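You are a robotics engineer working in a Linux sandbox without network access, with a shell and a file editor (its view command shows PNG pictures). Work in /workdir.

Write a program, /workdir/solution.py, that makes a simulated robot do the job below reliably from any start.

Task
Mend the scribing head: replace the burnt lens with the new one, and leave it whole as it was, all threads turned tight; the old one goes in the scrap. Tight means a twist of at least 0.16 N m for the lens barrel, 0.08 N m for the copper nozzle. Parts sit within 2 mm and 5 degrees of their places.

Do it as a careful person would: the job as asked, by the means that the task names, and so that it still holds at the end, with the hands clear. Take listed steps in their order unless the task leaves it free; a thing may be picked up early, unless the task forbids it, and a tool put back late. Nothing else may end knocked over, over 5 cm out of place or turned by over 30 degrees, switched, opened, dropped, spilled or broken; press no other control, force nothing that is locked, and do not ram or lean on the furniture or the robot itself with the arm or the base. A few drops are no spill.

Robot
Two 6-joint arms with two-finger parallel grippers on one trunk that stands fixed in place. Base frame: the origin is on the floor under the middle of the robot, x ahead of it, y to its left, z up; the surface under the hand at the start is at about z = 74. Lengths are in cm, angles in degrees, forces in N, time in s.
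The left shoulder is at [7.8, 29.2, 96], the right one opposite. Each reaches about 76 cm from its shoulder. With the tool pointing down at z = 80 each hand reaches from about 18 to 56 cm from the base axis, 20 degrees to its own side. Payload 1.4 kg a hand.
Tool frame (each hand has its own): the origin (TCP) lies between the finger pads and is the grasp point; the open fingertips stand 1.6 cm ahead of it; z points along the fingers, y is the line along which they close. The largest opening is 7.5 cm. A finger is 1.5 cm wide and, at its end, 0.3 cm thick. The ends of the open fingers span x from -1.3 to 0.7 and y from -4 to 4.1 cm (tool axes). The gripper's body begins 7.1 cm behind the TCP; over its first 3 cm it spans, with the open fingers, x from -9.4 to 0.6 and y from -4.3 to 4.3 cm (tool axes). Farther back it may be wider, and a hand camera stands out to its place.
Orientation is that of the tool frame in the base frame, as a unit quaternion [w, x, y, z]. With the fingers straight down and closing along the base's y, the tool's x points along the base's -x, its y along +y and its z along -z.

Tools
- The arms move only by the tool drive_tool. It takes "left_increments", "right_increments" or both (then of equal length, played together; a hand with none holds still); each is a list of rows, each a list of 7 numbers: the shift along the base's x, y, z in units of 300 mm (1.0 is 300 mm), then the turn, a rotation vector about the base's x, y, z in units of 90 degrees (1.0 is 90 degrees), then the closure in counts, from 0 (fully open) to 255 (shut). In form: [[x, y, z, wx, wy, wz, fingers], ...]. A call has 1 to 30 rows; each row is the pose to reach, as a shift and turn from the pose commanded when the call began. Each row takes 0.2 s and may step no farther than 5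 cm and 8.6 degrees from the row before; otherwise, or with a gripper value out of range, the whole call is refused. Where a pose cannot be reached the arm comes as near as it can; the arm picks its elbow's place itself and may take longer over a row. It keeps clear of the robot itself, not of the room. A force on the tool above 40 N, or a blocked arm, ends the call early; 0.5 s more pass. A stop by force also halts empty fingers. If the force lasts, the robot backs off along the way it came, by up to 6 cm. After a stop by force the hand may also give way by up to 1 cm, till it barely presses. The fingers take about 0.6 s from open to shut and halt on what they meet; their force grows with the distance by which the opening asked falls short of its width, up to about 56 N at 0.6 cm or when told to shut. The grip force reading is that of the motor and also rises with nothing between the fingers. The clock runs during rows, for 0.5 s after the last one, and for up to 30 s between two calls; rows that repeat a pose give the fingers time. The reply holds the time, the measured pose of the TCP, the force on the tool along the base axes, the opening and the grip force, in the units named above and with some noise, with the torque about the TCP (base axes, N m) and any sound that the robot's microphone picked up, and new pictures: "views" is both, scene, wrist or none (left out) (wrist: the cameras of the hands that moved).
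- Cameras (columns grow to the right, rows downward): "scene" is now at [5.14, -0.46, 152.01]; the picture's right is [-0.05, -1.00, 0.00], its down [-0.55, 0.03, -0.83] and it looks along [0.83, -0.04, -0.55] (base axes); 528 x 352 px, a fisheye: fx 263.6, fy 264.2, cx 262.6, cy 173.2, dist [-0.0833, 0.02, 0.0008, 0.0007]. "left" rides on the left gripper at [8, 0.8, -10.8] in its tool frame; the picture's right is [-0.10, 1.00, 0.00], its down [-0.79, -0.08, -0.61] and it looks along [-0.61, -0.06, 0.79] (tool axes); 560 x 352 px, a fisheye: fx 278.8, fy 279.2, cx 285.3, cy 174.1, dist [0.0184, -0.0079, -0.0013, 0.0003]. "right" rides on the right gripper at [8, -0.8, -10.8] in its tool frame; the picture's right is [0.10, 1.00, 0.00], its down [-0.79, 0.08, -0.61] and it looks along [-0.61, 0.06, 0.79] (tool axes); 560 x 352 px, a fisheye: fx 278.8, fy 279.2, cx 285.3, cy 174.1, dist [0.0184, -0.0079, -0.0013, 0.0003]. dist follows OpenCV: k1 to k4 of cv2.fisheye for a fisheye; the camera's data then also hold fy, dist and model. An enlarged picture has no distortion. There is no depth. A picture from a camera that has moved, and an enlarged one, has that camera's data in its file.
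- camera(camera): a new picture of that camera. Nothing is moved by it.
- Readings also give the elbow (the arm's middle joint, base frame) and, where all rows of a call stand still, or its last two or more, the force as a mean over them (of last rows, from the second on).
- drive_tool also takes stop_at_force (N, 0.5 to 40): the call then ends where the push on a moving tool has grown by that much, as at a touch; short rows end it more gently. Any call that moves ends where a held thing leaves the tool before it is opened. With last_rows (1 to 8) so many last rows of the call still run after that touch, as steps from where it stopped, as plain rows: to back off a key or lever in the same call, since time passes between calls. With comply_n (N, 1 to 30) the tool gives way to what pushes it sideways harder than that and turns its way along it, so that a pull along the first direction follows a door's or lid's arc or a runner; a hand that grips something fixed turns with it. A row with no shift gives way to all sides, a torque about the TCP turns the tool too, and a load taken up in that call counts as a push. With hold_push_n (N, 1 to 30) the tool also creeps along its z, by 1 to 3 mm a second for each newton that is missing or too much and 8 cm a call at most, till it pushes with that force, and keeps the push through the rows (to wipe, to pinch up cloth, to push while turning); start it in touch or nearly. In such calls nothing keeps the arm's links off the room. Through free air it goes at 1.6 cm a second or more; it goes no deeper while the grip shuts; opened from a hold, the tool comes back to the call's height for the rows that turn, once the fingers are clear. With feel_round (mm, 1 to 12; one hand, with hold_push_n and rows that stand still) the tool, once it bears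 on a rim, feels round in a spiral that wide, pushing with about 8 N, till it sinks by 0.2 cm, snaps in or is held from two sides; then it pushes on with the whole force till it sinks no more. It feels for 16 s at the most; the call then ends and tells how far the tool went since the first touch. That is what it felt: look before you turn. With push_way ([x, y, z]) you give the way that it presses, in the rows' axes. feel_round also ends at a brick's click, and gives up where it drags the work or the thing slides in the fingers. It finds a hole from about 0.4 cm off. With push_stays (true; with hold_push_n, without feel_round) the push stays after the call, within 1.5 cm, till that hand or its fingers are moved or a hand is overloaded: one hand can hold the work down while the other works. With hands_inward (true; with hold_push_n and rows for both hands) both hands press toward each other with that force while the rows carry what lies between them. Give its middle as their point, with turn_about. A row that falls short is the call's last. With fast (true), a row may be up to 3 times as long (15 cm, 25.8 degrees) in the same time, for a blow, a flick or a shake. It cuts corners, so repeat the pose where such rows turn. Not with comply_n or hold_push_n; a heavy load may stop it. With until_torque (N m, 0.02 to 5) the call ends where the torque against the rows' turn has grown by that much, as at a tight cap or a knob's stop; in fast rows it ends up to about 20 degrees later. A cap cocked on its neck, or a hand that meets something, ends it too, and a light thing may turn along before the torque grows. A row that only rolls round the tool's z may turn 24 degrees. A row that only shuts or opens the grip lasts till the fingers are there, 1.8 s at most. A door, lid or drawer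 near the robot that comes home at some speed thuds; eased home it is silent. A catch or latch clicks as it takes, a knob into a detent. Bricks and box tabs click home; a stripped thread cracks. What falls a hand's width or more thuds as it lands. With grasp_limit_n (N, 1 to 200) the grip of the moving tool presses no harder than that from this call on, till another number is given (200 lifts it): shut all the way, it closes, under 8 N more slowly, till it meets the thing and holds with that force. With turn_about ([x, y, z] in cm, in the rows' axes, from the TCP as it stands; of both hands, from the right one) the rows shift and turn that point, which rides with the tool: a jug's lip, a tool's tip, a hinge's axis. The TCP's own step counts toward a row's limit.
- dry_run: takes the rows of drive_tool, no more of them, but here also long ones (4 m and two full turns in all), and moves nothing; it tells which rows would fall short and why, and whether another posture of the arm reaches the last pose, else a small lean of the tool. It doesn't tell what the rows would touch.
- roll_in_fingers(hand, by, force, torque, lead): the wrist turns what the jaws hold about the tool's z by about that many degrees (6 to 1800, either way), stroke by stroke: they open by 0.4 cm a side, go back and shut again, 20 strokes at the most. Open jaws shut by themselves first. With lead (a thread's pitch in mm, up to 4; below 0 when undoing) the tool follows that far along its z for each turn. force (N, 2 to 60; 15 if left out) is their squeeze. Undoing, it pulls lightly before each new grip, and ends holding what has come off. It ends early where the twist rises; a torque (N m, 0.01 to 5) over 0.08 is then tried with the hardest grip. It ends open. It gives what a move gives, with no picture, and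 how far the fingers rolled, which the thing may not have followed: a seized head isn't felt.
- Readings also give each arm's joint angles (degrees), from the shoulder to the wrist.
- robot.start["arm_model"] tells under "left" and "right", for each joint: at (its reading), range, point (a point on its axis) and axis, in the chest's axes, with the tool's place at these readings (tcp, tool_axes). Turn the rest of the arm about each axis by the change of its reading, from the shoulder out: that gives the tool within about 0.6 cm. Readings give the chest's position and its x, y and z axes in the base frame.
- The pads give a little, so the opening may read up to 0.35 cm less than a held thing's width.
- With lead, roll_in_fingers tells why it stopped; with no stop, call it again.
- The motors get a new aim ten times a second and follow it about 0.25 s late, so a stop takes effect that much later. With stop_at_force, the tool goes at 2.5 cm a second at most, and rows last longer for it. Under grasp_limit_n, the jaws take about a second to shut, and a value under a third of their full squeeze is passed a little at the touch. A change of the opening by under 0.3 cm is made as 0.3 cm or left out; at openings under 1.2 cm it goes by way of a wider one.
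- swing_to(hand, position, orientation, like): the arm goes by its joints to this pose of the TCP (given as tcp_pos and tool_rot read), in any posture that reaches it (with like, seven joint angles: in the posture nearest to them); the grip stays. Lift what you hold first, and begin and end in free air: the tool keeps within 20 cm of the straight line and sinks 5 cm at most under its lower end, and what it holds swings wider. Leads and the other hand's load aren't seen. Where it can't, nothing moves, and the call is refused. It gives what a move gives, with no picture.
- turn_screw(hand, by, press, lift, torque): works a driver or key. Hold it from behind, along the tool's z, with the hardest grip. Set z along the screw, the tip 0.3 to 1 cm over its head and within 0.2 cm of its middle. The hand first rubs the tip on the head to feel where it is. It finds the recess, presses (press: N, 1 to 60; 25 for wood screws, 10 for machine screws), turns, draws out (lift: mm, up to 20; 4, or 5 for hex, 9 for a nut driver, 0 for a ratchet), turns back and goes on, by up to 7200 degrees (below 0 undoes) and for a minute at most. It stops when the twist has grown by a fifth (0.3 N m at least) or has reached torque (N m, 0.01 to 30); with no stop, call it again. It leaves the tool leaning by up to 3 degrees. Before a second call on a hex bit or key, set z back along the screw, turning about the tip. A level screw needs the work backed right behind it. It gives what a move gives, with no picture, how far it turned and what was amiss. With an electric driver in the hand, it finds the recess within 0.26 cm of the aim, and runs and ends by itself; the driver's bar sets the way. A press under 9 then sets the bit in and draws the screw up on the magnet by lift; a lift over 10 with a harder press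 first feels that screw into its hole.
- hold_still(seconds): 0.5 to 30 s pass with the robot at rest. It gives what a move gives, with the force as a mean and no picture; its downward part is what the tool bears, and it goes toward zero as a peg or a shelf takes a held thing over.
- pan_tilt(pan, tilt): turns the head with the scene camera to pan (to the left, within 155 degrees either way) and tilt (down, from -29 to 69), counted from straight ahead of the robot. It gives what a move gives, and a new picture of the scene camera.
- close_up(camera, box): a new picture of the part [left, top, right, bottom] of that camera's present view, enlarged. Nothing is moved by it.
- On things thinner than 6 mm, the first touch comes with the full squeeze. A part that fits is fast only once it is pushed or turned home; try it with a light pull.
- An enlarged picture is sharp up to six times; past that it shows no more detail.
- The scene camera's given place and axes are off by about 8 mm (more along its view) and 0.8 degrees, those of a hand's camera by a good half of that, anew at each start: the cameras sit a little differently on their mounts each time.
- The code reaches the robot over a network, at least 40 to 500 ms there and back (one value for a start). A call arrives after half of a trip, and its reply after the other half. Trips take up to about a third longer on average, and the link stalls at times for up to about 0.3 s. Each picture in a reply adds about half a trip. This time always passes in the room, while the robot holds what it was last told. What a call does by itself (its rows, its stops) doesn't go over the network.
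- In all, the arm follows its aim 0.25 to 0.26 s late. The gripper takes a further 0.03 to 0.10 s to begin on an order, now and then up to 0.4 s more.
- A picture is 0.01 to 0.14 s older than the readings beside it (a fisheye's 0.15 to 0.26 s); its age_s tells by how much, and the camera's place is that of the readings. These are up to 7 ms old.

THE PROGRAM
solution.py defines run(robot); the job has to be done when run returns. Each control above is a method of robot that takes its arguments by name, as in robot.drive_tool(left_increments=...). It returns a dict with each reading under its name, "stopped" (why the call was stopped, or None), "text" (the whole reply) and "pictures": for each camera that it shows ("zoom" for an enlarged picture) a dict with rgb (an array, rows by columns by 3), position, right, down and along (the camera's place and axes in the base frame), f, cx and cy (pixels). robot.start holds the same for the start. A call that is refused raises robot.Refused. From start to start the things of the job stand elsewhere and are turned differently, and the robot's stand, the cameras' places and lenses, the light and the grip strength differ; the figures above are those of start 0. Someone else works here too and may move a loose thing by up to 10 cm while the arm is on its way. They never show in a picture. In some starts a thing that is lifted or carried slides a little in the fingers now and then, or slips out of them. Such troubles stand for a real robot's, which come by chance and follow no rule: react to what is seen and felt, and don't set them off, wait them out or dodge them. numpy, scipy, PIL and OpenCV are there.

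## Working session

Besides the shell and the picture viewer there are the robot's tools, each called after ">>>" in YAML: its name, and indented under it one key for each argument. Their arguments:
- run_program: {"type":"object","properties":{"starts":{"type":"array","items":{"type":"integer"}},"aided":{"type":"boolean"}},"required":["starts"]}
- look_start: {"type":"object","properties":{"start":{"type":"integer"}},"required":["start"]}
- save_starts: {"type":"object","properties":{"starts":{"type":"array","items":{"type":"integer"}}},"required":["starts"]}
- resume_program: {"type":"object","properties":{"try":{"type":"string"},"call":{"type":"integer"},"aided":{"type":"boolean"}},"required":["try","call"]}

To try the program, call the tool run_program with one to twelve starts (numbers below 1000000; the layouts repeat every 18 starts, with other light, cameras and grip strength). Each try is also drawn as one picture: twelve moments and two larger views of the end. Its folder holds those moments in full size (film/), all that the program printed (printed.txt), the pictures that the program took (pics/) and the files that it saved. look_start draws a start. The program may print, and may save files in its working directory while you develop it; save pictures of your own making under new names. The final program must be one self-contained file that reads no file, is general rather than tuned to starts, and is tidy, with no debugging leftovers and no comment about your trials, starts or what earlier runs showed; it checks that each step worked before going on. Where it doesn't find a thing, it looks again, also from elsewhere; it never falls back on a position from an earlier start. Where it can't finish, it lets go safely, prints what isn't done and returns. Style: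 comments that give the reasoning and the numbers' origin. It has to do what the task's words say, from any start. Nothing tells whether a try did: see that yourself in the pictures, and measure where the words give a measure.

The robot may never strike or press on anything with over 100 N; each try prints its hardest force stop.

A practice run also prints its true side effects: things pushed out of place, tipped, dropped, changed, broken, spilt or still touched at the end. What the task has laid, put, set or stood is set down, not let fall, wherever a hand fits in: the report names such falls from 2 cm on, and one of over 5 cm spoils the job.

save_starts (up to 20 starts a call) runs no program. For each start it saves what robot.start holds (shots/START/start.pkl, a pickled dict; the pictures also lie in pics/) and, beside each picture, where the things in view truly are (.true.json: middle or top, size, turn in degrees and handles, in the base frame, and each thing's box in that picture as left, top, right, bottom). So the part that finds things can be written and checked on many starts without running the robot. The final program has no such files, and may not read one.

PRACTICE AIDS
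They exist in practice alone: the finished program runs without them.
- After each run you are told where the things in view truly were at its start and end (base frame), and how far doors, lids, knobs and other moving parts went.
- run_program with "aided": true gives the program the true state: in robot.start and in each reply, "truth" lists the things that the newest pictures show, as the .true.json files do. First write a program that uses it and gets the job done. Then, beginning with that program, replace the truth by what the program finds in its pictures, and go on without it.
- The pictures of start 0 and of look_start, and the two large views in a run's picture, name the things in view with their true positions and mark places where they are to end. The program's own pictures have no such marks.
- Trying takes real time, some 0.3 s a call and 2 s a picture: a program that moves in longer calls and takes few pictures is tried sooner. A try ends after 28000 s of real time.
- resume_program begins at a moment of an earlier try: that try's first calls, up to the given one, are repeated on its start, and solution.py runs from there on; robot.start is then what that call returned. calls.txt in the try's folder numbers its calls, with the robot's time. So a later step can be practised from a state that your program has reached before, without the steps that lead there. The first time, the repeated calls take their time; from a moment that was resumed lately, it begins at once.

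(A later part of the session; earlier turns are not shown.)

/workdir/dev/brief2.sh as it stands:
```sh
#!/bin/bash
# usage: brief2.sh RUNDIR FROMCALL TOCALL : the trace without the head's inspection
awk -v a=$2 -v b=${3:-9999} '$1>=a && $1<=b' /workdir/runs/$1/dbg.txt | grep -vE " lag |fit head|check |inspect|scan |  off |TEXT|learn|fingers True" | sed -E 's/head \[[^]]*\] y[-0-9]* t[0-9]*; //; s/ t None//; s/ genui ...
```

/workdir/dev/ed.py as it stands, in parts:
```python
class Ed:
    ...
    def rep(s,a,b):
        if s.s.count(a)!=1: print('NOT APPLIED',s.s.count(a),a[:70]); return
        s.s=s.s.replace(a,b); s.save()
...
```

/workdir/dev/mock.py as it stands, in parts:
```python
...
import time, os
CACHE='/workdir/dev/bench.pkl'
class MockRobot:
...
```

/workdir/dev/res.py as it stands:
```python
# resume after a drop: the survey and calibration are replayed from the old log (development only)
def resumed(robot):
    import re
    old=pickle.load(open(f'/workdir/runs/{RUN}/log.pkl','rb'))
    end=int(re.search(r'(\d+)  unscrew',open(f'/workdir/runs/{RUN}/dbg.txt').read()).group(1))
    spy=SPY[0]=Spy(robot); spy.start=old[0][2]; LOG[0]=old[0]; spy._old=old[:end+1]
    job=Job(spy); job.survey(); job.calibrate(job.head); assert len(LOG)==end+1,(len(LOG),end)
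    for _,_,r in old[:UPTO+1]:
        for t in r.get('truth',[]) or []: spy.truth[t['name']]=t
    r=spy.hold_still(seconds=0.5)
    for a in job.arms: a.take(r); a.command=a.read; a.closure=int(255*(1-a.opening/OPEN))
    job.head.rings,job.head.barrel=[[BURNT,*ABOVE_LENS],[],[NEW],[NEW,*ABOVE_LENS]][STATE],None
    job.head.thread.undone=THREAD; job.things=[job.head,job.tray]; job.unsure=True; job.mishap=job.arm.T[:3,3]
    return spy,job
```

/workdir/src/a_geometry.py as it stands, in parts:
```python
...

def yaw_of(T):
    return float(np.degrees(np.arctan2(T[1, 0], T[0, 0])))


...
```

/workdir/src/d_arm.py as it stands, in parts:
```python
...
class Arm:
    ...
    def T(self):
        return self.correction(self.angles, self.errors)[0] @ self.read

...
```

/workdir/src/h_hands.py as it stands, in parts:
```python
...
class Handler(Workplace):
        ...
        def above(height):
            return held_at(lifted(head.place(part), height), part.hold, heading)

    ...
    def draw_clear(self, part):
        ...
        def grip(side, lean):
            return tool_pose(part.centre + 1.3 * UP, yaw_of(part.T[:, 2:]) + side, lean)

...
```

```bash
cd /workdir; cat src/d_arm.py src/i_wrench.py
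```

```text
# ---------------------------------------------------------------- the arms

JOINTS = [0, 1, 3, 4, 5, 6]     # of the seven angles in the readings, the third never moves
OPEN, TIP = 7.5, 1.6            # widest opening, and the fingertips ahead of the TCP


# A finger's silhouette in its camera: up the pad's far edge, over the tip and down the finger's back.
# Tool frame, with y counted from the pad's face; triangulated from pictures at several openings.
FINGER = np.array([(-5.03, 0.23, -3.41), (-1.81, -0.01, 0.12), (-0.49, -0.02, 1.56), (0.5, -0.02, 1.6),
                   (0.55, 0.26, 1.7), (0.66, 0.73, -1.2), (0.77, 2.23, -4.97)])


def finger_solids(opening):
    """The two fingers, and the slide that they run on, in the tool frame."""
    tip = np.vstack([FINGER[1:6], [(-2.9, 0.05, -1.2), (0.66, 0, -1.2)]])
    root = np.array([*tip[-3:], (0.8, 2.9, -6.7), (0.8, 0.3, -6.7), (-7.5, 0.3, -6.7)])
    fingers = [(shape + [0, opening / 2, 0]) * [1, side, 1] for side in (1, -1) for shape in (tip, root)]
    return [*fingers, cuboid(pose([-4.3, 0, 0]), 5.1, 6.0, -9.0, -6.5)]


def finger_outline(view, T, opening):
    edges = []
    for side in (1, -1):
        corners = (FINGER + [0, opening / 2, 0]) * [1, side, 1]
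        outward = [(0, -side, 0)] * 3 + [(1, 0, 1)] + [(0, side, 0)] * 2
        for start, end, out, count in zip(corners, corners[1:], outward, (10, 8, 8, 5, 14, 16)):
            points = start + np.linspace(0.15, 0.85, count)[:, None] * (end - start)
            edges.append(edge("dark", points, unit(end - start), out))
    return unhidden(view, placed(T, edges), [])


class Arm:
    """One arm. Its readings are off by degrees, so it carries a model of that error, which every sight of
    the head improves. All poses that go in and out are true ones by that model."""

    # Doubt about each joint's reading: a fixed offset, a drift over 60 degrees of travel, and the sag
    # under the arm's weight (degrees per N m); then about the camera's turn on its mount.
    DOUBT = np.r_[0.7, 2.0, 2.5, 2.5, 2.0, 3.5, [0.4] * 6, 0.01, 0.15, 0.3, 1.0, 1.0, 0.01, [0.45] * 3]

    def __init__(self, robot, side):
        self.robot, self.side = robot, side
        start = robot.start
        model, chest = start["arm_model"][side], pose(start["chest position"], np.array(start["chest axes"]).T)
        self.zero = np.array(model["at"])[JOINTS]
        self.limits = np.array(model["range"])[JOINTS]
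        self.points = apply(chest, np.array(model["point"])[JOINTS])
        self.axes = unit(np.array(model["axis"])[JOINTS] @ chest[:3, :3].T)
        self.tool = chest @ pose(model["tcp"], Rotation.from_matrix(np.array(model["tool_axes"]).T).as_matrix())
        self.shoulder = self.points[0]
        self.errors = np.zeros(len(self.DOUBT))
        self.sightings = []
        self.take(start)
        self.command = self.read
        self.closure = 0
        self.load = None
        self.mount = inv(self.read) @ View(start["pictures"][side]).given    # the camera as the robot places it
        self.mount_error = np.zeros(3)

    # -- kinematics

    def chain(self, angles):
        """For rows of joint angles: the tool's poses, and each joint's point and axis."""
        angles = np.atleast_2d(angles)
        R, t = np.tile(np.eye(3), (len(angles), 1, 1)), np.zeros((len(angles), 3))
        points, axes = [], []
        for point, axis, angle in zip(self.points, self.axes, (angles - self.zero).T):
            points.append(R @ point + t)
            axes.append(R @ axis)
            R = R @ rot(angle[:, None] * axis)
            t = points[-1] - R @ point
        return pose(t, R) @ self.tool, np.stack(points, 1), np.stack(axes, 1)

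    def misreading(self, angles, errors):
        """True minus read joint angles."""
        T, points, axes = self.chain(angles)
        # Rough link masses (kg) suffice: the sag per N m is fitted.
        links = [(1.4, points[:, 1:3].mean(1)), (1.0, points[:, 2:4].mean(1)), (0.45, points[:, 3:5].mean(1)),
                 (0.4, points[:, 5]), (0.7, (T @ [-4, 0, -8, 1])[:, :3])]
        weight = np.stack([sum(mass * 0.098 * (np.cross(UP, centre - points[:, j]) * axes[:, j]).sum(1)
                               for mass, centre in links[max(0, j - 1):]) for j in range(6)], 1)
        usual = np.array([0, 30, 90, 60, 90, 0]), np.array([0, 8, 5, 0, 0, 0])     # a working posture, its torques
        return errors[:6] + errors[6:12] * (angles - usual[0]) / 60 + errors[12:18] * (weight - usual[1])

    def correction(self, angles, errors):
        """What takes a read pose to the true one."""
        angles = np.atleast_2d(angles)
        return self.chain(angles + self.misreading(angles, errors))[0] @ np.linalg.inv(self.chain(angles)[0])

    def solve(self, poses):
        """The joint readings at which the tool truly has these poses, and their room to the joints' ends."""
        poses = np.array(poses).reshape(-1, 4, 4)
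        way = poses[:, :3, 3] - 16 * poses[:, :3, 2] - 4 * poses[:, :3, 0] - self.shoulder      # to the wrist
        bearing = np.degrees(np.arctan2(way[:, 1], way[:, 0]))
        angles = np.tile([0.0, 30, 80, 60, 90, 0], (len(poses), 1))
        heading = np.degrees(np.arctan2(-poses[:, 0, 1], poses[:, 1, 1]))
        angles[:, [0, 5]] = np.c_[bearing, wrap(bearing - heading)] * self.axes[0, 2]       # the arms mirror each other
        for _ in range(14):
            T, points, axes = self.chain(angles)
            # A radian of turn counts as much as 20 cm of way.
            turn = np.radians(rotvec(poses[:, :3, :3] @ T[:, :3, :3].transpose(0, 2, 1)))
            miss = np.c_[poses[:, :3, 3] - T[:, :3, 3], 20 * turn]
            J = np.concatenate([np.cross(axes, T[:, None, :3, 3] - points), 20 * axes], 2)
            step = np.degrees(np.linalg.solve(J @ J.transpose(0, 2, 1) + 0.5 * np.eye(6), J @ miss[..., None])[..., 0])
            angles = angles + step * np.minimum(1, 25 / np.maximum(np.abs(step).max(1, keepdims=True), 1e-9))
        angles = angles - self.misreading(angles - self.misreading(angles, self.errors), self.errors)
        # The elbow is kept 12 degrees short of straight, where the arm would lose a direction.
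        ends = self.limits + np.outer([0, 0, 1, 0, 0, 0], [22, 0])
        room = np.minimum(angles - ends[:, 0], ends[:, 1] - angles).min(1)
        return angles, np.where(np.linalg.norm(miss, axis=1) < 0.02, room, -90)

    # -- readings

    def take(self, reply):
        side = self.side
        w, x, y, z = reply[side + "_tool_rot"]
        self.read = pose(reply[side + "_tcp_pos"], Rotation.from_quat([x, y, z, w]).as_matrix())
        self.angles = np.array(reply[side + "_joint angles"])[JOINTS]
        self.opening = reply[side + "_opening"]
        self.force = np.array(reply.get(side + "_mean force", reply[side + "_contact_force"]))
        self.moment = np.array(reply[side + "_moment"])
        self.reply = reply

    @property
    def T(self):
        return self.correction(self.angles, self.errors)[0] @ self.read

    @property
    def aim(self):
        """Where the hand is told to be."""
        return self.correction(self.angles, self.errors)[0] @ self.command

    @property
    def lag(self):
        return gap(self.read, self.command)

    def bearing(self, point):
        return float(np.degrees(np.arctan2(*(np.asarray(point)[:2] - self.shoulder[:2])[::-1])))

    def distance(self, point):
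        return norm(np.asarray(point)[:2] - self.shoulder[:2])

    # -- moving

    def send(self, rows, **options):
        """Command these poses, as the robot reads them. Returns why it stopped early, if it did."""
        for first in range(0, len(rows), 30):
            chunk = rows[first:first + 30]
            increments = [[*map(float, gap(T, self.command) / [30, 30, 30, 90, 90, 90]), self.closure] for T in chunk]
            self.take(self.robot.drive_tool(**{self.side + "_increments": increments}, views="none", **options))
            stopped = self.reply["stopped"]
            # After a stop, or a row that fell short, the robot commands the place where the hand has got to.
            self.command = self.read if stopped or "out of reach" in self.reply["text"] else chunk[-1]
            load = self.load
            if load and self.opening < load.width - 0.8:
                self.load = None
                raise Slip(f"the {load.name} slipped out of the fingers")
            if load and "left the tool" in (stopped or ""):
                raise Slip(f"some of the {load.name} slipped out of the fingers")
            if stopped:
                return stopped
        return None

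    def follow(self, poses, rest=1, **options):
        """Go through these poses and stay `rest` rows at the last."""
        angles, room = self.solve(poses)
        if room.min() < 0:
            raise Trouble(f"a pose is out of the {self.side} arm's reach")
        poses = list(self.chain(angles)[0])
        limits = (14.0, 25.0) if options.get("fast") else (4.8, 8.5)
        rows = [T for A, B in zip([self.command] + poses, poses) for T in line(A, B, *limits)]
        return self.send(rows + rows[-1:] * rest, **options)

    def move(self, goal, step=1.0, **options):
        return self.follow(line(self.aim, goal, step), **options)

    def settle(self, goal, tolerance):
        """Move, and make up for what the hand falls short. The servos make up for about half by themselves."""
        for attempt in range(3):
            miss = gap(goal, self.T)
            if norm(miss[:3]) < tolerance:
                break
            self.move(nudge(self.aim, 0.6 * miss) if attempt else goal)

    def open_to(self, width):
        self.load = None
        closure = int(round(255 * (1 - width / OPEN)))
        if closure != self.closure:
            self.closure = closure
            self.send([self.command] * 3)

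    def squeeze(self, force, width):
        """Shut the fingers. Whether they have met something this wide; the pads give up to 0.35 cm."""
        self.closure = 255
        for _ in range(2):      # the gripper is sometimes late
            self.send([self.command] * 4, grasp_limit_n=force)
            if self.opening < width + 0.15:
                break
        return width - 0.45 < self.opening < width + 0.15

    # -- seeing

    def locate(self, view):
        """Put a view of this hand's camera where the camera truly is."""
        view.mount = pose(self.mount_error) @ inv(self.read) @ view.given
        view.T = self.T @ pose(R=rot(self.errors[18:])) @ view.mount
        view.covers = [apply(self.T, solid) for solid in finger_solids(self.opening)]
        return view

    def find_fingers(self):
        """The camera sits up to 1.3 cm from its given place. The fingers in its picture tell where."""
        def outline(view, T):
            return finger_outline(view, T, self.opening)

        view = self.look(apply(self.T, np.vstack([(FINGER[1:6] + [0, self.opening / 2, 0]) * [1, s, 1] for s in (1, -1)])), 35)
        depths = [pose(unit(self.T[:3, 3] - view.eye) * d) @ self.T for d in np.arange(-1.5, 1.6, 0.3)]
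        fit = refine(view, outline, search(view, outline, depths, 1.2), [1, 1, 1, 0.3, 0.3, 0.3], 0.25, self.T)
        if fit.share > 0.6:
            self.mount_error -= apply(inv(self.T), fit.T[:3, 3])
        return fit.share > 0.6

    def learn(self, view, fit, stand):
        """Take in a sight of the head, which stands level on the bench, and fit the error model anew. Sights
        with the same `stand` show it at the same place. Returns the head's pose."""
        _, points, axes = self.chain(self.angles)
        # Play in the joints, about 0.12 degrees each, is what the model can't follow.
        play = np.c_[np.radians(np.cross(axes[0], fit.T[:3, 3] - points[0])), axes[0]]
        doubt = fit.doubt + 0.12 ** 2 * play.T @ play + np.diag(np.square([0.01] * 3 + [0.1] * 3))
        self.sightings.append((self.angles, self.read, view.mount @ inv(view.T) @ fit.T,
                               np.linalg.cholesky(np.linalg.inv(doubt)).T, stand))
        angles, read, seen, weights, stands = map(np.array, zip(*self.sightings))

        def misses(errors, trust):
            heads = self.correction(angles, errors) @ read @ pose(R=rot(errors[18:])) @ seen
            result = np.zeros((len(heads), 6))
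            for each in np.unique(stands):
                rows = np.flatnonzero(stands == each)
                level = standing(heads[rows[-1], :2, 3], yaw_of(heads[rows[-1]]))
                miss = np.c_[heads[rows, :3, 3] - level[:3, 3], rotvec(heads[rows, :3, :3] @ level[:3, :3].T)]
                W = weights[rows] * trust[rows, None, None]
                miss, free = (W @ miss[..., None]).ravel(), W[:, :, [0, 1, 5]].reshape(-1, 3)
                result[rows] = (miss - free @ np.linalg.lstsq(free, miss, rcond=None)[0]).reshape(-1, 6)
            return result.ravel()

        trust = np.ones(len(angles))
        for _ in range(3):
            miss = misses(self.errors, trust)
            J = np.stack([(misses(self.errors + 0.01 * step, trust) - miss) / 0.01 for step in np.diag(self.DOUBT)], 1)
            step = np.linalg.solve(J.T @ J + np.eye(len(self.DOUBT)), -J.T @ miss - self.errors / self.DOUBT)
            self.errors = self.errors + step * self.DOUBT
            # A sight that disagrees with the rest, as of a head that was tipped or pushed, loses its say.
            trust = 1 / np.sqrt(1 + np.square((miss + J @ step).reshape(-1, 6) / trust[:, None]).sum(1) / 16)
        self.trust = trust
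        before = view.T
        self.locate(view)
        return view.T @ inv(before) @ fit.T

    def look(self, points, border=8):
        """An enlarged picture that holds these points."""
        wide = View(self.robot.start["pictures"][self.side])
        wide.T = self.T @ pose(self.mount_error) @ self.mount
        return self.locate(enlarge(self.robot, self.side, wide, points, border))

    def glance(self):
        return self.locate(View(self.robot.camera(camera=self.side)["pictures"][self.side]))


def enlarge(robot, camera, wide, points, border):
    uv = np.clip(wide.pix(points), 0, wide.size)
    # A box under a sixth of the picture's width shows no more detail.
    half = np.clip(np.ptp(uv, axis=0).max() / 2 + border, wide.size[0] / 12, wide.size[1] / 2)
    middle = np.clip((uv.min(0) + uv.max(0)) / 2, half, wide.size - half)
    box = [int(v) for v in (*(middle - half), *(middle + half))]
    return View(robot.close_up(camera=camera, box=box)["pictures"]["zoom"])


# ---------------------------------------------------------------- threads

class Wrench:
    """The fingers round a thread of the head, turning it in strokes: `sense` is 1 to undo it, -1 to do it up.
    The head stands loose, so the hand presses it down: each newton lets it withstand about 0.04 N m more."""

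    def __init__(self, handler, thread, sense):
        self.handler, self.thread, self.sense = handler, thread, sense
        self.arm, self.head = handler.arm, handler.head
        self.ends = None        # the headings at which a stroke begins and ends
        self.middle = None      # one between them, at which the hand can back off
        self.stiffness = None   # N per cm, of the arm when it presses down here
        self.hold, self.heading = handler.reach_for(self.head, thread.height, thread.width, self.choose)

    def choose(self):
        """The hold that allows the longest stroke, and the heading at which to come down."""
        head, height = self.head, self.thread.height
        planner, best = self.handler.planner(self.thread.width + 1.6, but=[head]), None
        for lean in (15, 24, 32, 6):
            hold = holding(height, lean)
            headings, costs = planner.costs(head.T, hold)
            labels, count = ndimage.label(costs < 3)
            hovers = planner.costs(head.T, hold, self.handler.standoff(head, height))[1] < 3
            for label in range(1, count + 1):
                run, starts = headings[labels == label][::self.sense], headings[(labels == label) & hovers][::self.sense]
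                if len(starts) and (best is None or len(run) > best[0] + 3):
                    best, self.ends, self.middle = (len(run), hold, starts[0]), run[[0, -1]], starts[len(starts) // 2]
        if best is None:
            raise Trouble("the head is out of reach")
        return best[1:]

    @property
    def room(self):
        """Degrees left in this stroke."""
        return self.sense * (self.ends[1] - self.heading)

    def turn(self, heading, press=0.0, step=15, **options):
        """Turn the hand about the head's axis, pressing with so many newtons."""
        axis, start = lifted(self.head.T, -press / (self.stiffness or 20)), self.heading
        headings = np.linspace(start, heading, int(np.ceil(abs(heading - start) / step)) + 1)
        stopped = self.arm.follow([held_at(axis, self.hold, each) for each in headings], fast=step > 8, **options)
        self.heading = self.ends.mean() + wrap(heading_of(self.arm.T) - self.ends.mean()) if stopped else heading
        return stopped

    def stroke(self, angle, press, step=15, **options):
        """Turn the thread on by this angle, or as far as the stroke goes."""
        start = self.heading
        self.turn(np.clip(start + self.sense * angle, *sorted(self.ends)), press, step, **options)
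        self.thread.undone += self.heading - start

    def grip(self):
        if not self.arm.squeeze(56, self.thread.width):
            raise Trouble(f"the fingers did not shut on the {self.thread.name}")
        if self.stiffness is None:
            self.turn(self.heading, 12, rest=2)
            self.stiffness = np.clip(20 * self.arm.force[2] / 12, 10, 30)

    def release(self, heading):
        """Open, turn to this heading and centre the fingers anew. What the head has turned along, the thread has not."""
        head = self.head
        self.arm.open_to(self.thread.width + 1.6)
        self.turn(heading, step=20)
        view, yaw = self.handler.look(head), yaw_of(head.T)
        if not (self.handler.fit(view, head, 0.8, yaws=range(-15, 16, 5)) or self.handler.fit(view, head, 1.5, yaws=range(-90, 90, 5))):
            raise Trouble("the head can't be seen between the fingers")
        dragged = wrap(yaw_of(head.T) - yaw, 180)
        head.dragged += dragged
        self.thread.undone -= dragged
        self.arm.settle(held_at(head.T, self.hold, heading), 0.13)

    def twist(self):
        """Turn on in steps till the wrist twice reads the thread's torque; whether it does within this stroke."""
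        torque, press = self.thread.torque, self.thread.press
        self.turn(self.heading, press, rest=2)
        start, tight = self.heading, False
        while self.room > 1 and not tight:
            # The wrist winds up by 0.15 N m a degree, and a thread draws tight over some 15 degrees.
            loose = self.arm.moment[2] < 0.4 * torque and abs(self.heading - start) > 4
            self.stroke(7 if loose else torque / 0.3, press, 8)
            if self.arm.moment[2] > torque:
                self.turn(self.heading, press, rest=0)
                tight = self.arm.moment[2] > torque
        self.arm.send([self.arm.read])      # unwound, the hand does not spring aside as it opens
        return tight

    def leave(self):
        self.handler.let_go(self.head, self.thread.height, self.thread.width)
```

```bash
cd /workdir; python3 - <<'E'
import sys; sys.path.insert(0,'/workdir/dev')
from ed import Ed
e=Ed('a_geometry.py')
e.rep('''def yaw_of(T):
    return float(np.degrees(np.arctan2(T[1, 0], T[0, 0])))
''','''def direction(v):
    """Which way a vector points, seen from above."""
    return float(np.degrees(np.arctan2(v[1], v[0])))


def yaw_of(T):
    return direction(T[:, 0])
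''')
e=Ed('h_hands.py')
e.rep("yaw_of(part.T[:, 2:]) + side","direction(part.T[:, 2]) + side")
e=Ed('d_arm.py')
e.rep("        return float(np.degrees(np.arctan2(*(np.asarray(point)[:2] - self.shoulder[:2])[::-1])))\n","        return direction(point[:2] - self.shoulder[:2])\n")
E
grep -n "\.bearing(" src/*.py | cut -c1-140; grep -n "direction" src/*.py | cut -c1-140
dev/mk.sh dev/trace.py dev/r1.py; cd dev; OMP_NUM_THREADS=1 python3 mock.py q 0 5 11
```

```text
src/f_plan.py:44:        headings = self.arm.bearing(place[:3, 3]) + HEADINGS
src/f_plan.py:63:            bearing = self.arm.bearing(T[:3, 3])
src/a_geometry.py:91:def direction(v):
src/a_geometry.py:97:    return direction(T[:, 0])
src/b_view.py:112:# direction, the way out of the material, and the index of the shade that falls off there.
src/d_arm.py:106:        # The elbow is kept 12 degrees short of straight, where the arm would lose a direction.
src/d_arm.py:137:        return direction(point[:2] - self.shoulder[:2])
src/h_hands.py:329:            return tool_pose(part.centre + 1.3 * UP, direction(part.T[:, 2]) + side, lean)
The head is mended.
0 left ok 18s rows 934 calls 134 looks 55 
The head is mended.
5 left ok 23s rows 917 calls 131 looks 54 
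The head is mended.
11 right ok 28s rows 937 calls 131 looks 54 
```

>>> run_program:
  starts: [159,160,161,162,163,164,165,166,167,168,169,170]
  aided: true

```text
start 159: the program ran to its end; ended at 484 s after 263 calls; force stops 0; side effects: none; picture: runs/043_start159/film.png
truly, at the start (base frame, cm): scribing head middle [43.0, -10.3, 76.6], turned -94.0 degrees; lens middle [51.0, -4.2, 74.9], turned 161.0 degrees; lens barrel middle [43.0, -10.3, 82.7], turned -94.0 degrees; copper nozzle middle [43.0, -10.3, 87.5], turned -94.0 degrees; scrap top [49.7, 13.7, 74.4], turned 91.0 degrees; lens coaster middle [53.5, -26.0, 74.3], turned -90.0 degrees; scrap tray middle [49.7, 13.7, 75.1], turned -89.0 degrees; leaflet middle [72.0, -9.0, 88.3], turned -90.0 degrees
truly, at the end (base frame, cm): scribing head middle [43.0, -10.2, 76.6], turned -94.0 degrees; lens middle [43.0, -10.2, 79.7], turned -178.0 degrees; lens barrel middle [43.0, -10.2, 82.7], turned -25.0 degrees; copper nozzle middle [43.0, -10.2, 87.5], turned -25.0 degrees; burnt lens middle [49.7, 14.1, 75.3], turned -68.0 degrees; scrap top [49.7, 13.7, 74.4], turned 91.0 degrees; green hose plug middle [41.1, 38.3, 74.7], turned -180.0 degrees; red hose plug middle [45.3, 36.8, 74.7], turned -180.0 degrees; yellow hose plug middle [49.5, 38.3, 74.7], turned -180.0 degrees; white hose plug middle [53.7, 36.8, 74.7], turned -180.0 degrees; lens coaster middle [53.5, -26.0, 74.3], turned -90.0 degrees; blue hose plug middle [57.9, 38.3, 74.7], turned -180.0 degrees; scrap tray middle [49.7, 13.7, 75.1], turned -89.0 degrees
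The head is mended.

start 160: the program ran to its end; ended at 480 s after 262 calls; force stops 0; side effects: none; picture: runs/043_start160/film.png
truly, at the start (base frame, cm): scribing head middle [31.0, -11.5, 76.6], turned -19.0 degrees; lens middle [30.7, -22.6, 74.9], turned -145.0 degrees; lens barrel middle [31.0, -11.5, 82.7], turned -19.0 degrees; copper nozzle middle [31.0, -11.5, 87.5], turned -19.0 degrees; scrap top [32.3, 6.4, 74.4], turned -143.0 degrees; lens coaster middle [38.5, -21.0, 74.3], turned -90.0 degrees; red hose plug middle [30.3, 41.8, 74.7], turned -180.0 degrees; yellow hose plug middle [34.5, 43.3, 74.7], turned -180.0 degrees; green hose plug middle [26.1, 43.3, 74.7], turned -180.0 degrees; white hose plug middle [38.7, 41.8, 74.7], turned -180.0 degrees; blue hose plug middle [42.9, 43.3, 74.7], turned -180.0 degrees; scrap tray middle [32.3, 6.4, 75.1], turned 37.0 degrees; leaflet middle [55.0, 0.6, 88.3], turned -89.0 degrees
truly, at the end (base frame, cm): scribing head middle [31.5, -10.8, 76.6], turned -30.0 degrees; lens middle [31.5, -10.9, 79.7], turned -168.0 degrees; lens barrel middle [31.5, -10.8, 82.7], turned 40.0 degrees; copper nozzle middle [31.5, -10.8, 87.5], turned 40.0 degrees; burnt lens middle [32.2, 6.4, 75.3], turned -2.0 degrees; scrap top [32.3, 6.4, 74.4], turned -143.0 degrees; red hose plug middle [30.3, 41.8, 74.7], turned -180.0 degrees; green hose plug middle [26.1, 43.3, 74.7], turned -180.0 degrees; yellow hose plug middle [34.5, 43.3, 74.7], turned -180.0 degrees; white hose plug middle [38.7, 41.8, 74.7], turned -180.0 degrees; blue hose plug middle [42.9, 43.3, 74.7], turned -180.0 degrees; lens coaster middle [38.5, -21.0, 74.3], turned -90.0 degrees; scrap tray middle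 [32.3, 6.4, 75.1], turned 37.0 degrees
The head is mended.

start 161: the program ran to its end; ended at 432 s after 256 calls; force stops 0; side effects: none; picture: runs/043_start161/film.png
truly, at the start (base frame, cm): scribing head middle [40.5, -20.9, 76.6], turned -79.0 degrees; lens middle [47.5, -5.4, 74.9], turned -73.0 degrees; lens barrel middle [40.5, -20.9, 82.7], turned -79.0 degrees; copper nozzle middle [40.5, -20.9, 87.5], turned -79.0 degrees; scrap top [41.4, 6.1, 74.4], turned 107.0 degrees; green hose plug middle [36.1, 33.3, 74.7], turned -180.0 degrees; red hose plug middle [40.3, 31.8, 74.7], turned -180.0 degrees; yellow hose plug middle [44.5, 33.3, 74.7], turned -180.0 degrees; white hose plug middle [48.7, 31.8, 74.7], turned -180.0 degrees; lens coaster middle [48.5, -31.0, 74.3], turned -90.0 degrees; blue hose plug middle [52.9, 33.3, 74.7], turned -180.0 degrees; scrap tray middle [41.4, 6.1, 75.1], turned -73.0 degrees
truly, at the end (base frame, cm): scribing head middle [40.4, -20.9, 76.6], turned -80.0 degrees; lens middle [40.4, -20.9, 79.7], turned -90.0 degrees; lens barrel middle [40.4, -20.9, 82.7], turned -5.0 degrees; copper nozzle middle [40.4, -20.9, 87.5], turned -5.0 degrees; burnt lens middle [41.5, 5.9, 75.3], turned -48.0 degrees; scrap top [41.4, 6.1, 74.4], turned 107.0 degrees; green hose plug middle [36.1, 33.3, 74.7], turned -180.0 degrees; red hose plug middle [40.3, 31.8, 74.7], turned -180.0 degrees; yellow hose plug middle [44.5, 33.3, 74.7], turned -180.0 degrees; white hose plug middle [48.7, 31.8, 74.7], turned -180.0 degrees; lens coaster middle [48.5, -31.0, 74.3], turned -90.0 degrees; blue hose plug middle [52.9, 33.3, 74.7], turned -180.0 degrees; scrap tray middle [41.4, 6.1, 75.1],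 turned -73.0 degrees
The head is mended.

start 162: the program ran to its end; ended at 441 s after 259 calls; force stops 0; side effects: none; picture: runs/043_start162/film.png
truly, at the start (base frame, cm): scribing head middle [46.8, 2.8, 76.6], turned -51.0 degrees; lens middle [47.2, -7.5, 74.9], turned -57.0 degrees; lens barrel middle [46.8, 2.8, 82.7], turned -51.0 degrees; copper nozzle middle [46.8, 2.8, 87.5], turned -51.0 degrees; scrap top [48.6, 22.3, 74.4], turned 54.0 degrees; scrap tray middle [48.6, 22.3, 75.1], turned -126.0 degrees; lens coaster middle [48.5, -16.0, 74.3], turned -90.0 degrees; red hose plug middle [40.3, 46.8, 74.7], turned -180.0 degrees; green hose plug middle [36.1, 48.3, 74.7], turned -180.0 degrees; yellow hose plug middle [44.5, 48.3, 74.7], turned -180.0 degrees; leaflet middle [67.0, 1.0, 88.3], turned -90.0 degrees; white hose plug middle [48.7, 46.8, 74.7], turned -180.0 degrees
truly, at the end (base frame, cm): scribing head middle [46.8, 2.2, 76.6], turned -59.0 degrees; lens middle [46.8, 2.3, 79.7], turned -41.0 degrees; lens barrel middle [46.8, 2.2, 82.7], turned 3.0 degrees; copper nozzle middle [46.8, 2.2, 87.5], turned 3.0 degrees; burnt lens middle [48.8, 22.1, 75.3], turned -27.0 degrees; scrap top [48.6, 22.3, 74.4], turned 54.0 degrees; green hose plug middle [36.1, 48.3, 74.7], turned -180.0 degrees; red hose plug middle [40.3, 46.8, 74.7], turned -180.0 degrees; yellow hose plug middle [44.5, 48.3, 74.7], turned -180.0 degrees; white hose plug middle [48.7, 46.8, 74.7], turned -180.0 degrees; scrap tray middle [48.6, 22.3, 75.1], turned -126.0 degrees; blue hose plug middle [52.9, 48.3, 74.7], turned -180.0 degrees; lens coaster middle [48.5, -16.0, 74.3], turned -90.0 degrees
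The head is mended.

start 163: the program ran to its end; ended at 449 s after 266 calls; force stops 0; side effects: none; picture: runs/043_start163/film.png
truly, at the start (base frame, cm): scribing head middle [33.2, -6.2, 76.6], turned -47.0 degrees; lens middle [50.5, -28.8, 74.9], turned 18.0 degrees; lens barrel middle [33.2, -6.2, 82.7], turned -47.0 degrees; copper nozzle middle [33.2, -6.2, 87.5], turned -47.0 degrees; scrap top [40.7, 15.5, 74.4], turned 96.0 degrees; scrap tray middle [40.7, 15.5, 75.1], turned -84.0 degrees; lens coaster middle [43.5, -21.0, 74.3], turned -90.0 degrees; leaflet middle [61.4, -0.3, 88.3], turned -88.0 degrees; red hose plug middle [35.3, 41.8, 74.7], turned -180.0 degrees; green hose plug middle [31.1, 43.3, 74.7], turned -180.0 degrees; yellow hose plug middle [39.5, 43.3, 74.7], turned -180.0 degrees; white hose plug middle [43.7, 41.8, 74.7], turned -180.0 degrees; blue hose plug middle [47.9, 43.3, 74.7], turned -180.0 degrees
truly, at the end (base frame, cm): scribing head middle [33.3, -6.1, 76.6], turned -49.0 degrees; lens middle [33.2, -6.2, 79.7], turned 57.0 degrees; lens barrel middle [33.3, -6.1, 82.7], turned 21.0 degrees; copper nozzle middle [33.3, -6.1, 87.5], turned 21.0 degrees; burnt lens middle [39.1, 13.6, 75.3], turned -51.0 degrees; scrap top [40.7, 15.5, 74.4], turned 96.0 degrees; green hose plug middle [31.1, 43.3, 74.7], turned -180.0 degrees; red hose plug middle [35.3, 41.8, 74.7], turned -180.0 degrees; yellow hose plug middle [39.5, 43.3, 74.7], turned -180.0 degrees; white hose plug middle [43.7, 41.8, 74.7], turned -180.0 degrees; blue hose plug middle [47.9, 43.3, 74.7], turned -180.0 degrees; lens coaster middle [43.5, -21.0, 74.3], turned -90.0 degrees; scrap tray middle [40.7,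 15.5, 75.1], turned -84.0 degrees
The head is mended.

start 164: the program ran to its end; ended at 500 s after 286 calls; force stops 0; side effects: none; picture: runs/043_start164/film.png
truly, at the start (base frame, cm): scribing head middle [40.4, -15.5, 76.6], turned -141.0 degrees; lens middle [36.5, -33.1, 74.9], turned 148.0 degrees; lens barrel middle [40.4, -15.5, 82.7], turned -141.0 degrees; copper nozzle middle [40.4, -15.5, 87.5], turned -141.0 degrees; scrap top [42.3, 2.1, 74.4], turned 108.0 degrees; lens coaster middle [43.5, -26.0, 74.3], turned -90.0 degrees; scrap tray middle [42.3, 2.1, 75.1], turned -72.0 degrees; leaflet middle [60.5, -12.2, 88.3], turned -94.0 degrees; red hose plug middle [35.3, 36.8, 74.7], turned -180.0 degrees; green hose plug middle [31.1, 38.3, 74.7], turned -180.0 degrees; yellow hose plug middle [39.5, 38.3, 74.7], turned -180.0 degrees; white hose plug middle [43.7, 36.8, 74.7], turned -180.0 degrees
truly, at the end (base frame, cm): scribing head middle [40.6, -15.5, 76.6], turned -144.0 degrees; lens middle [40.5, -15.6, 79.7], turned 174.0 degrees; lens barrel middle [40.6, -15.5, 82.7], turned -82.0 degrees; copper nozzle middle [40.6, -15.5, 87.5], turned -82.0 degrees; burnt lens middle [42.2, 2.1, 75.3], turned -124.0 degrees; scrap top [42.3, 2.1, 74.4], turned 108.0 degrees; green hose plug middle [31.1, 38.3, 74.7], turned -180.0 degrees; red hose plug middle [35.3, 36.8, 74.7], turned -180.0 degrees; yellow hose plug middle [39.5, 38.3, 74.7], turned -180.0 degrees; white hose plug middle [43.7, 36.8, 74.7], turned -180.0 degrees; blue hose plug middle [47.9, 38.3, 74.7], turned -180.0 degrees; lens coaster middle [43.5, -26.0, 74.3], turned -90.0 degrees
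The head is mended.

start 165: the program ran to its end; ended at 450 s after 252 calls; force stops 0; side effects: none; picture: runs/043_start165/film.png
truly, at the start (base frame, cm): scribing head middle [47.1, -8.3, 76.6], turned -146.0 degrees; lens middle [52.9, -21.8, 74.9], turned 159.0 degrees; lens barrel middle [47.1, -8.3, 82.7], turned -146.0 degrees; copper nozzle middle [47.1, -8.3, 87.5], turned -146.0 degrees; scrap top [45.8, 7.2, 74.4], turned 116.0 degrees; lens coaster middle [48.5, -31.0, 74.3], turned -90.0 degrees; scrap tray middle [45.8, 7.2, 75.1], turned -64.0 degrees; green hose plug middle [36.1, 33.3, 74.7], turned -180.0 degrees; red hose plug middle [40.3, 31.8, 74.7], turned -180.0 degrees; leaflet middle [66.3, -14.4, 88.3], turned -91.0 degrees; yellow hose plug middle [44.5, 33.3, 74.7], turned -180.0 degrees; white hose plug middle [48.7, 31.8, 74.7], turned -180.0 degrees
truly, at the end (base frame, cm): scribing head middle [47.2, -8.3, 76.6], turned -147.0 degrees; lens middle [47.2, -8.3, 79.7], turned -176.0 degrees; lens barrel middle [47.2, -8.3, 82.7], turned -85.0 degrees; copper nozzle middle [47.2, -8.3, 87.5], turned -85.0 degrees; burnt lens middle [44.6, 6.5, 75.3], turned -129.0 degrees; scrap top [45.8, 7.3, 74.4], turned 116.0 degrees; green hose plug middle [36.1, 33.3, 74.7], turned -180.0 degrees; red hose plug middle [40.3, 31.8, 74.7], turned -180.0 degrees; yellow hose plug middle [44.5, 33.3, 74.7], turned -180.0 degrees; lens coaster middle [48.5, -31.0, 74.3], turned -90.0 degrees; white hose plug middle [48.7, 31.8, 74.7], turned -180.0 degrees; blue hose plug middle [52.9, 33.3, 74.7], turned -180.0 degrees; scrap tray middle [45.8, 7.3, 75.1], turned -64.0 degrees
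The head is mended.

start 166: the program ran to its end; ended at 465 s after 243 calls; force stops 0; side effects: none; picture: runs/043_start166/film.png
truly, at the start (base frame, cm): scribing head middle [26.5, -18.7, 76.6], turned -86.0 degrees; lens middle [42.3, -16.5, 74.9], turned -119.0 degrees; lens barrel middle [26.5, -18.7, 82.7], turned -86.0 degrees; copper nozzle middle [26.5, -18.7, 87.5], turned -86.0 degrees; scrap top [34.1, 7.9, 74.4], turned 85.0 degrees; red hose plug middle [30.3, 36.8, 74.7], turned -180.0 degrees; yellow hose plug middle [34.5, 38.3, 74.7], turned -180.0 degrees; green hose plug middle [26.1, 38.3, 74.7], turned -180.0 degrees; white hose plug middle [38.7, 36.8, 74.7], turned -180.0 degrees; blue hose plug middle [42.9, 38.3, 74.7], turned -180.0 degrees; lens coaster middle [38.5, -26.0, 74.3], turned -90.0 degrees; scrap tray middle [34.1, 7.9, 75.1], turned -95.0 degrees; leaflet middle [55.8, -13.0, 88.3], turned -91.0 degrees
truly, at the end (base frame, cm): scribing head middle [26.6, -18.6, 76.6], turned -89.0 degrees; lens middle [26.6, -18.6, 79.7], turned -82.0 degrees; lens barrel middle [26.6, -18.6, 82.7], turned 33.0 degrees; copper nozzle middle [26.6, -18.6, 87.5], turned 33.0 degrees; burnt lens middle [34.0, 7.9, 75.3], turned -81.0 degrees; scrap top [34.1, 7.9, 74.4], turned 85.0 degrees; green hose plug middle [26.1, 38.3, 74.7], turned -180.0 degrees; red hose plug middle [30.3, 36.8, 74.7], turned -180.0 degrees; yellow hose plug middle [34.5, 38.3, 74.7], turned -180.0 degrees; white hose plug middle [38.7, 36.8, 74.7], turned -180.0 degrees; blue hose plug middle [42.9, 38.3, 74.7], turned -180.0 degrees; lens coaster middle [38.5, -26.0, 74.3], turned -90.0 degrees; leaflet middle [55.8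, -13.0, 88.3], turned -91.0 degrees; scrap tray middle [34.1, 7.9, 75.1], turned -95.0 degrees
The head is mended.

start 167: the program ran to its end; ended at 529 s after 263 calls; force stops 0; side effects: none; picture: runs/043_start167/film.png
truly, at the start (base frame, cm): scribing head middle [29.6, 8.6, 76.6], turned -17.0 degrees; lens middle [32.1, 23.0, 74.9], turned -17.0 degrees; lens barrel middle [29.6, 8.6, 82.7], turned -17.0 degrees; copper nozzle middle [29.6, 8.6, 87.5], turned -17.0 degrees; scrap top [22.0, 39.6, 74.4], turned 131.0 degrees; scrap tray middle [22.0, 39.6, 75.1], turned -49.0 degrees; leaflet middle [51.5, 27.9, 88.3], turned -45.0 degrees; lens coaster middle [45.6, 8.8, 74.3], turned -45.0 degrees; white hose plug middle [1.4, 53.4, 74.7], turned -135.0 degrees; blue hose plug middle [3.3, 57.4, 74.7], turned -135.0 degrees; yellow hose plug middle [-2.6, 51.5, 74.7], turned -135.0 degrees
truly, at the end (base frame, cm): scribing head middle [29.8, 8.6, 76.6], turned -17.0 degrees; lens middle [29.8, 8.6, 79.7], turned -30.0 degrees; lens barrel middle [29.8, 8.6, 82.7], turned 53.0 degrees; copper nozzle middle [29.8, 8.6, 87.5], turned 53.0 degrees; burnt lens middle [24.8, 39.7, 75.3], turned 109.0 degrees; scrap top [22.0, 39.6, 74.4], turned 131.0 degrees; scrap tray middle [22.0, 39.6, 75.1], turned -49.0 degrees; leaflet middle [51.5, 27.9, 88.3], turned -45.0 degrees; white hose plug middle [1.4, 53.4, 74.7], turned -135.0 degrees; blue hose plug middle [3.3, 57.4, 74.7], turned -135.0 degrees; yellow hose plug middle [-2.6, 51.5, 74.7], turned -135.0 degrees; lens coaster middle [45.6, 8.8, 74.3], turned -45.0 degrees
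The head is mended.

start 168: the program ran to its end; ended at 493 s after 261 calls; force stops 0; side effects: none; picture: runs/043_start168/film.png
truly, at the start (base frame, cm): scribing head middle [47.6, 3.4, 76.6], turned -56.0 degrees; lens middle [53.4, 13.4, 74.9], turned -118.0 degrees; lens barrel middle [47.6, 3.4, 82.7], turned -56.0 degrees; copper nozzle middle [47.6, 3.4, 87.5], turned -56.0 degrees; scrap top [36.5, 22.0, 74.4], turned 119.0 degrees; scrap tray middle [36.5, 22.0, 75.1], turned -61.0 degrees; leaflet middle [59.2, 35.5, 88.3], turned -45.0 degrees; lens coaster middle [59.8, 8.8, 74.3], turned -45.0 degrees
truly, at the end (base frame, cm): scribing head middle [47.6, 3.0, 76.6], turned -56.0 degrees; lens middle [47.6, 3.0, 79.7], turned 175.0 degrees; spacer ring middle [47.6, 3.0, 81.1], turned -64.0 degrees; cover window middle [47.6, 3.0, 82.5], turned -64.0 degrees; gas ring middle [47.5, 3.0, 83.9], turned -65.0 degrees; lens barrel middle [47.6, 3.0, 82.7], turned 15.0 degrees; copper nozzle middle [47.6, 3.0, 87.5], turned 15.0 degrees; burnt lens middle [36.4, 22.1, 75.3], turned -32.0 degrees; scrap top [36.5, 22.0, 74.4], turned 119.0 degrees; scrap tray middle [36.5, 22.0, 75.1], turned -61.0 degrees; leaflet middle [59.2, 35.5, 88.3], turned -45.0 degrees
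Trouble: the new lens is not where or as it was.
The head is mended.

start 169: the program ran to its end; ended at 440 s after 269 calls; force stops 0; side effects: none; picture: runs/043_start169/film.png
truly, at the start (base frame, cm): scribing head middle [38.3, 9.0, 76.6], turned -123.0 degrees; lens middle [35.9, 22.1, 74.9], turned -139.0 degrees; lens barrel middle [38.3, 9.0, 82.7], turned -123.0 degrees; copper nozzle middle [38.3, 9.0, 87.5], turned -123.0 degrees; scrap top [23.3, 31.5, 74.4], turned 115.0 degrees; leaflet middle [46.3, 33.0, 88.3], turned -44.0 degrees; scrap tray middle [23.3, 31.5, 75.1], turned -65.0 degrees; lens coaster middle [49.1, 5.3, 74.3], turned -45.0 degrees; blue hose plug middle [6.8, 53.9, 74.7], turned -135.0 degrees
truly, at the end (base frame, cm): scribing head middle [38.4, 9.0, 76.6], turned -123.0 degrees; lens middle [38.5, 9.0, 79.7], turned -157.0 degrees; lens barrel middle [38.4, 9.0, 82.7], turned -49.0 degrees; copper nozzle middle [38.4, 9.0, 87.5], turned -49.0 degrees; burnt lens middle [25.1, 32.4, 75.3], turned -10.0 degrees; scrap top [23.3, 31.5, 74.4], turned 115.0 degrees; leaflet middle [46.3, 33.0, 88.3], turned -44.0 degrees; scrap tray middle [23.3, 31.5, 75.1], turned -65.0 degrees; blue hose plug middle [6.8, 53.9, 74.7], turned -135.0 degrees
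The head is mended.

start 170: the program ran to its end; ended at 595 s after 273 calls; force stops 0; side effects: none; picture: runs/043_start170/film.png
truly, at the start (base frame, cm): scribing head middle [48.2, -7.2, 76.6], turned -90.0 degrees; lens middle [61.4, -13.5, 74.9], turned -154.0 degrees; lens barrel middle [48.2, -7.2, 82.7], turned -90.0 degrees; copper nozzle middle [48.2, -7.2, 87.5], turned -90.0 degrees; scrap top [56.3, 9.1, 74.4], turned 83.0 degrees; lens coaster middle [58.5, -31.0, 74.3], turned -90.0 degrees; scrap tray middle [56.3, 9.1, 75.1], turned -97.0 degrees; green hose plug middle [46.1, 33.3, 74.7], turned -180.0 degrees; red hose plug middle [50.3, 31.8, 74.7], turned -180.0 degrees
truly, at the end (base frame, cm): scribing head middle [48.5, -7.3, 76.6], turned -93.0 degrees; lens barrel middle [48.5, -7.3, 82.7], turned -30.0 degrees; copper nozzle middle [48.5, -7.3, 87.5], turned -30.0 degrees; burnt lens middle [54.9, 7.7, 75.3], turned -74.0 degrees; scrap top [56.3, 9.1, 74.4], turned 83.0 degrees; green hose plug middle [46.1, 33.3, 74.7], turned -180.0 degrees; red hose plug middle [50.3, 31.8, 74.7], turned -180.0 degrees; yellow hose plug middle [54.5, 33.3, 74.7], turned -180.0 degrees; lens coaster middle [58.5, -31.0, 74.3], turned -90.0 degrees; white hose plug middle [58.7, 31.8, 74.7], turned -180.0 degrees; blue hose plug middle [62.9, 33.3, 74.7], turned -180.0 degrees
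Trouble: the burnt lens has slid in the fingers.
The head is mended.
```

```bash
cd /workdir; grep -n '!!' runs/043_*/dbg.txt; python3 dev/res.py 43 2>&1 | tail -14 | cut -c1-220; dev/brief2.sh 043_start170 100 175 | head -70
```

```text
runs/043_start168/dbg.txt:79:  93   !! the new lens is not where or as it was
runs/043_start170/dbg.txt:222: 243   !! the burnt lens has slid in the fingers
 100 put_on new lens t 226.9
 100 route 12 to [46.86 -7.21 83.38] hd 29 lean 24 clear 1.9
 102 fit new lens 0.95 d [0.14 0.07 0.27 0.39 -0.1 -0. ] at [47.21 -7.02 80.85] gTrue
 104 fit new lens 0.92 d [0. -0.03 -0.04 -0.04 0.12 0. ] at [47.06 -6.99 79.7 ] gTrue
 106 fit new lens 0.97 d [0.1 0.05 -0.05 -0.35 -0.26 -0. ] at [47.15 -6.94 78.77] gTrue
 109 fit new lens 0.96 d [0.01 -0.05 0.01 -0.16 0.4 -0. ] at [47.06 -7.02 78.91] gTrue
 109 TRUE burnt [50.3, -35.2, 74.9] t0; spacer [50.3, -35.2, 76.3] t0; cover [50.3, -35.2, 77.7] t0; gas [50.3, -35.2, 79.1] t0
 109 pick spacer ring with what is on it head
 110 route 16 to [47.3 -34.88 83.95] hd -7 lean 15 clear 1.7
 112 fit burnt lens with what is on it 0.98 d [-0.02 0.06 -0.02 0.02 0.13 -0.02] at [49.06 -35.13 73.97] gTrue
 114 fit burnt lens with what is on it 0.97 d [0.03 0.07 0.05 -0.02 -0.2 -0. ] at [49.09 -35.06 74.02] gTrue
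 116 squeeze (15, 3.49) True 3.46
 118 put_on spacer ring with what is on it t 265.7
 118 route 19 to [46.84 -7.03 84.8 ] hd 29 lean 15 clear 1.5
 120 fit spacer ring with what is on it 0.98 d [0.01 0.06 0.04 -0.05 0.06 -0. ] at [47.05 -6.97 82.24] gTrue
 122 fit spacer ring with what is on it 0.99 d [-0.01 -0.02 0.01 0.02 0.06 -0. ] at [47.09 -7.16 81.08] gTrue
 124 fit spacer ring with what is on it 0.98 d [-0.02 -0.01 0.02 -0.14 0.28 0. ] at [47.13 -7.18 80.24] gTrue
 127 fit gas ring 0.99 d [-0. -0.11 0.06 -0.69 0.48 0.01] at [47.2 -7.24 83.08] gTrue
 127 TRUE burnt [50.3, -35.2, 74.9] t0; spacer [48.3, -7.3, 81.1] t0; cover [48.3, -7.3, 82.5] t0; gas [48.3, -7.3, 83.9] t0
 127 pick barrel head
 128 route 6 to [42.33 -25.38 88.04] hd 7 lean 15 clear 2.3
 130 fit barrel 1.00 d [-0.02 -0.04 -0.04 -0.01 0.06 -0.01] at [45.03 -25.14 73.97]
 132 fit barrel 1.00 d [-0.08 0.08 0.06 -0.07 0.38 -0.01] at [44.94 -25.07 74.03]
 133 squeeze (45, 4.64) True 4.63
 134 put_on barrel t 300.0
 134 route 15 to [47.07 -7.28 91.51] hd 29 lean 16 clear 1.5
 136 fit barrel 0.74 d [0.05 0. 0.01 -0.04 0.1 0. ] at [47.22 -7.05 86.19]
 138 fit barrel 0.73 d [0.01 -0.09 -0.04 -0.18 -0.23 0. ] at [47.05 -7.25 84.93]
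 140 fit barrel 0.73 d [-0. 0.04 0.01 0.16 0.06 0. ] at [47.17 -7.18 85.15]
 145 fit barrel 0.91 d [0.03 0.01 0.02 0. -0.13 -0. ] at [47.19 -7.18 78.73]
 148 fit barrel 0.99 d [-0.03 -0.06 0.13 -0.16 0.22 -0. ] at [47.17 -7.19 78.74]
 148 TRUE burnt [50.3, -35.2, 74.9] t0; spacer [48.3, -7.3, 81.1] t1; cover [48.3, -7.4, 82.5] t1; gas [48.3, -7.4, 83.9] t1
 148 tighten barrel
 149 route 12 to [48.35 -9.55 92.66] hd 117 lean 15 clear 2.5
 155 squeeze (56, 4.64) True 4.59
 161 release: undone 889 dragged 1 k 13.733333333333334
 162 squeeze (56, 4.64) True 4.55
 167 release: undone 682 dragged -1 k 13.733333333333334
 168 squeeze (56, 4.64) True 4.52
 172 release: undone 475 dragged -2 k 13.733333333333334
 173 squeeze (56, 4.64) True 4.55
```

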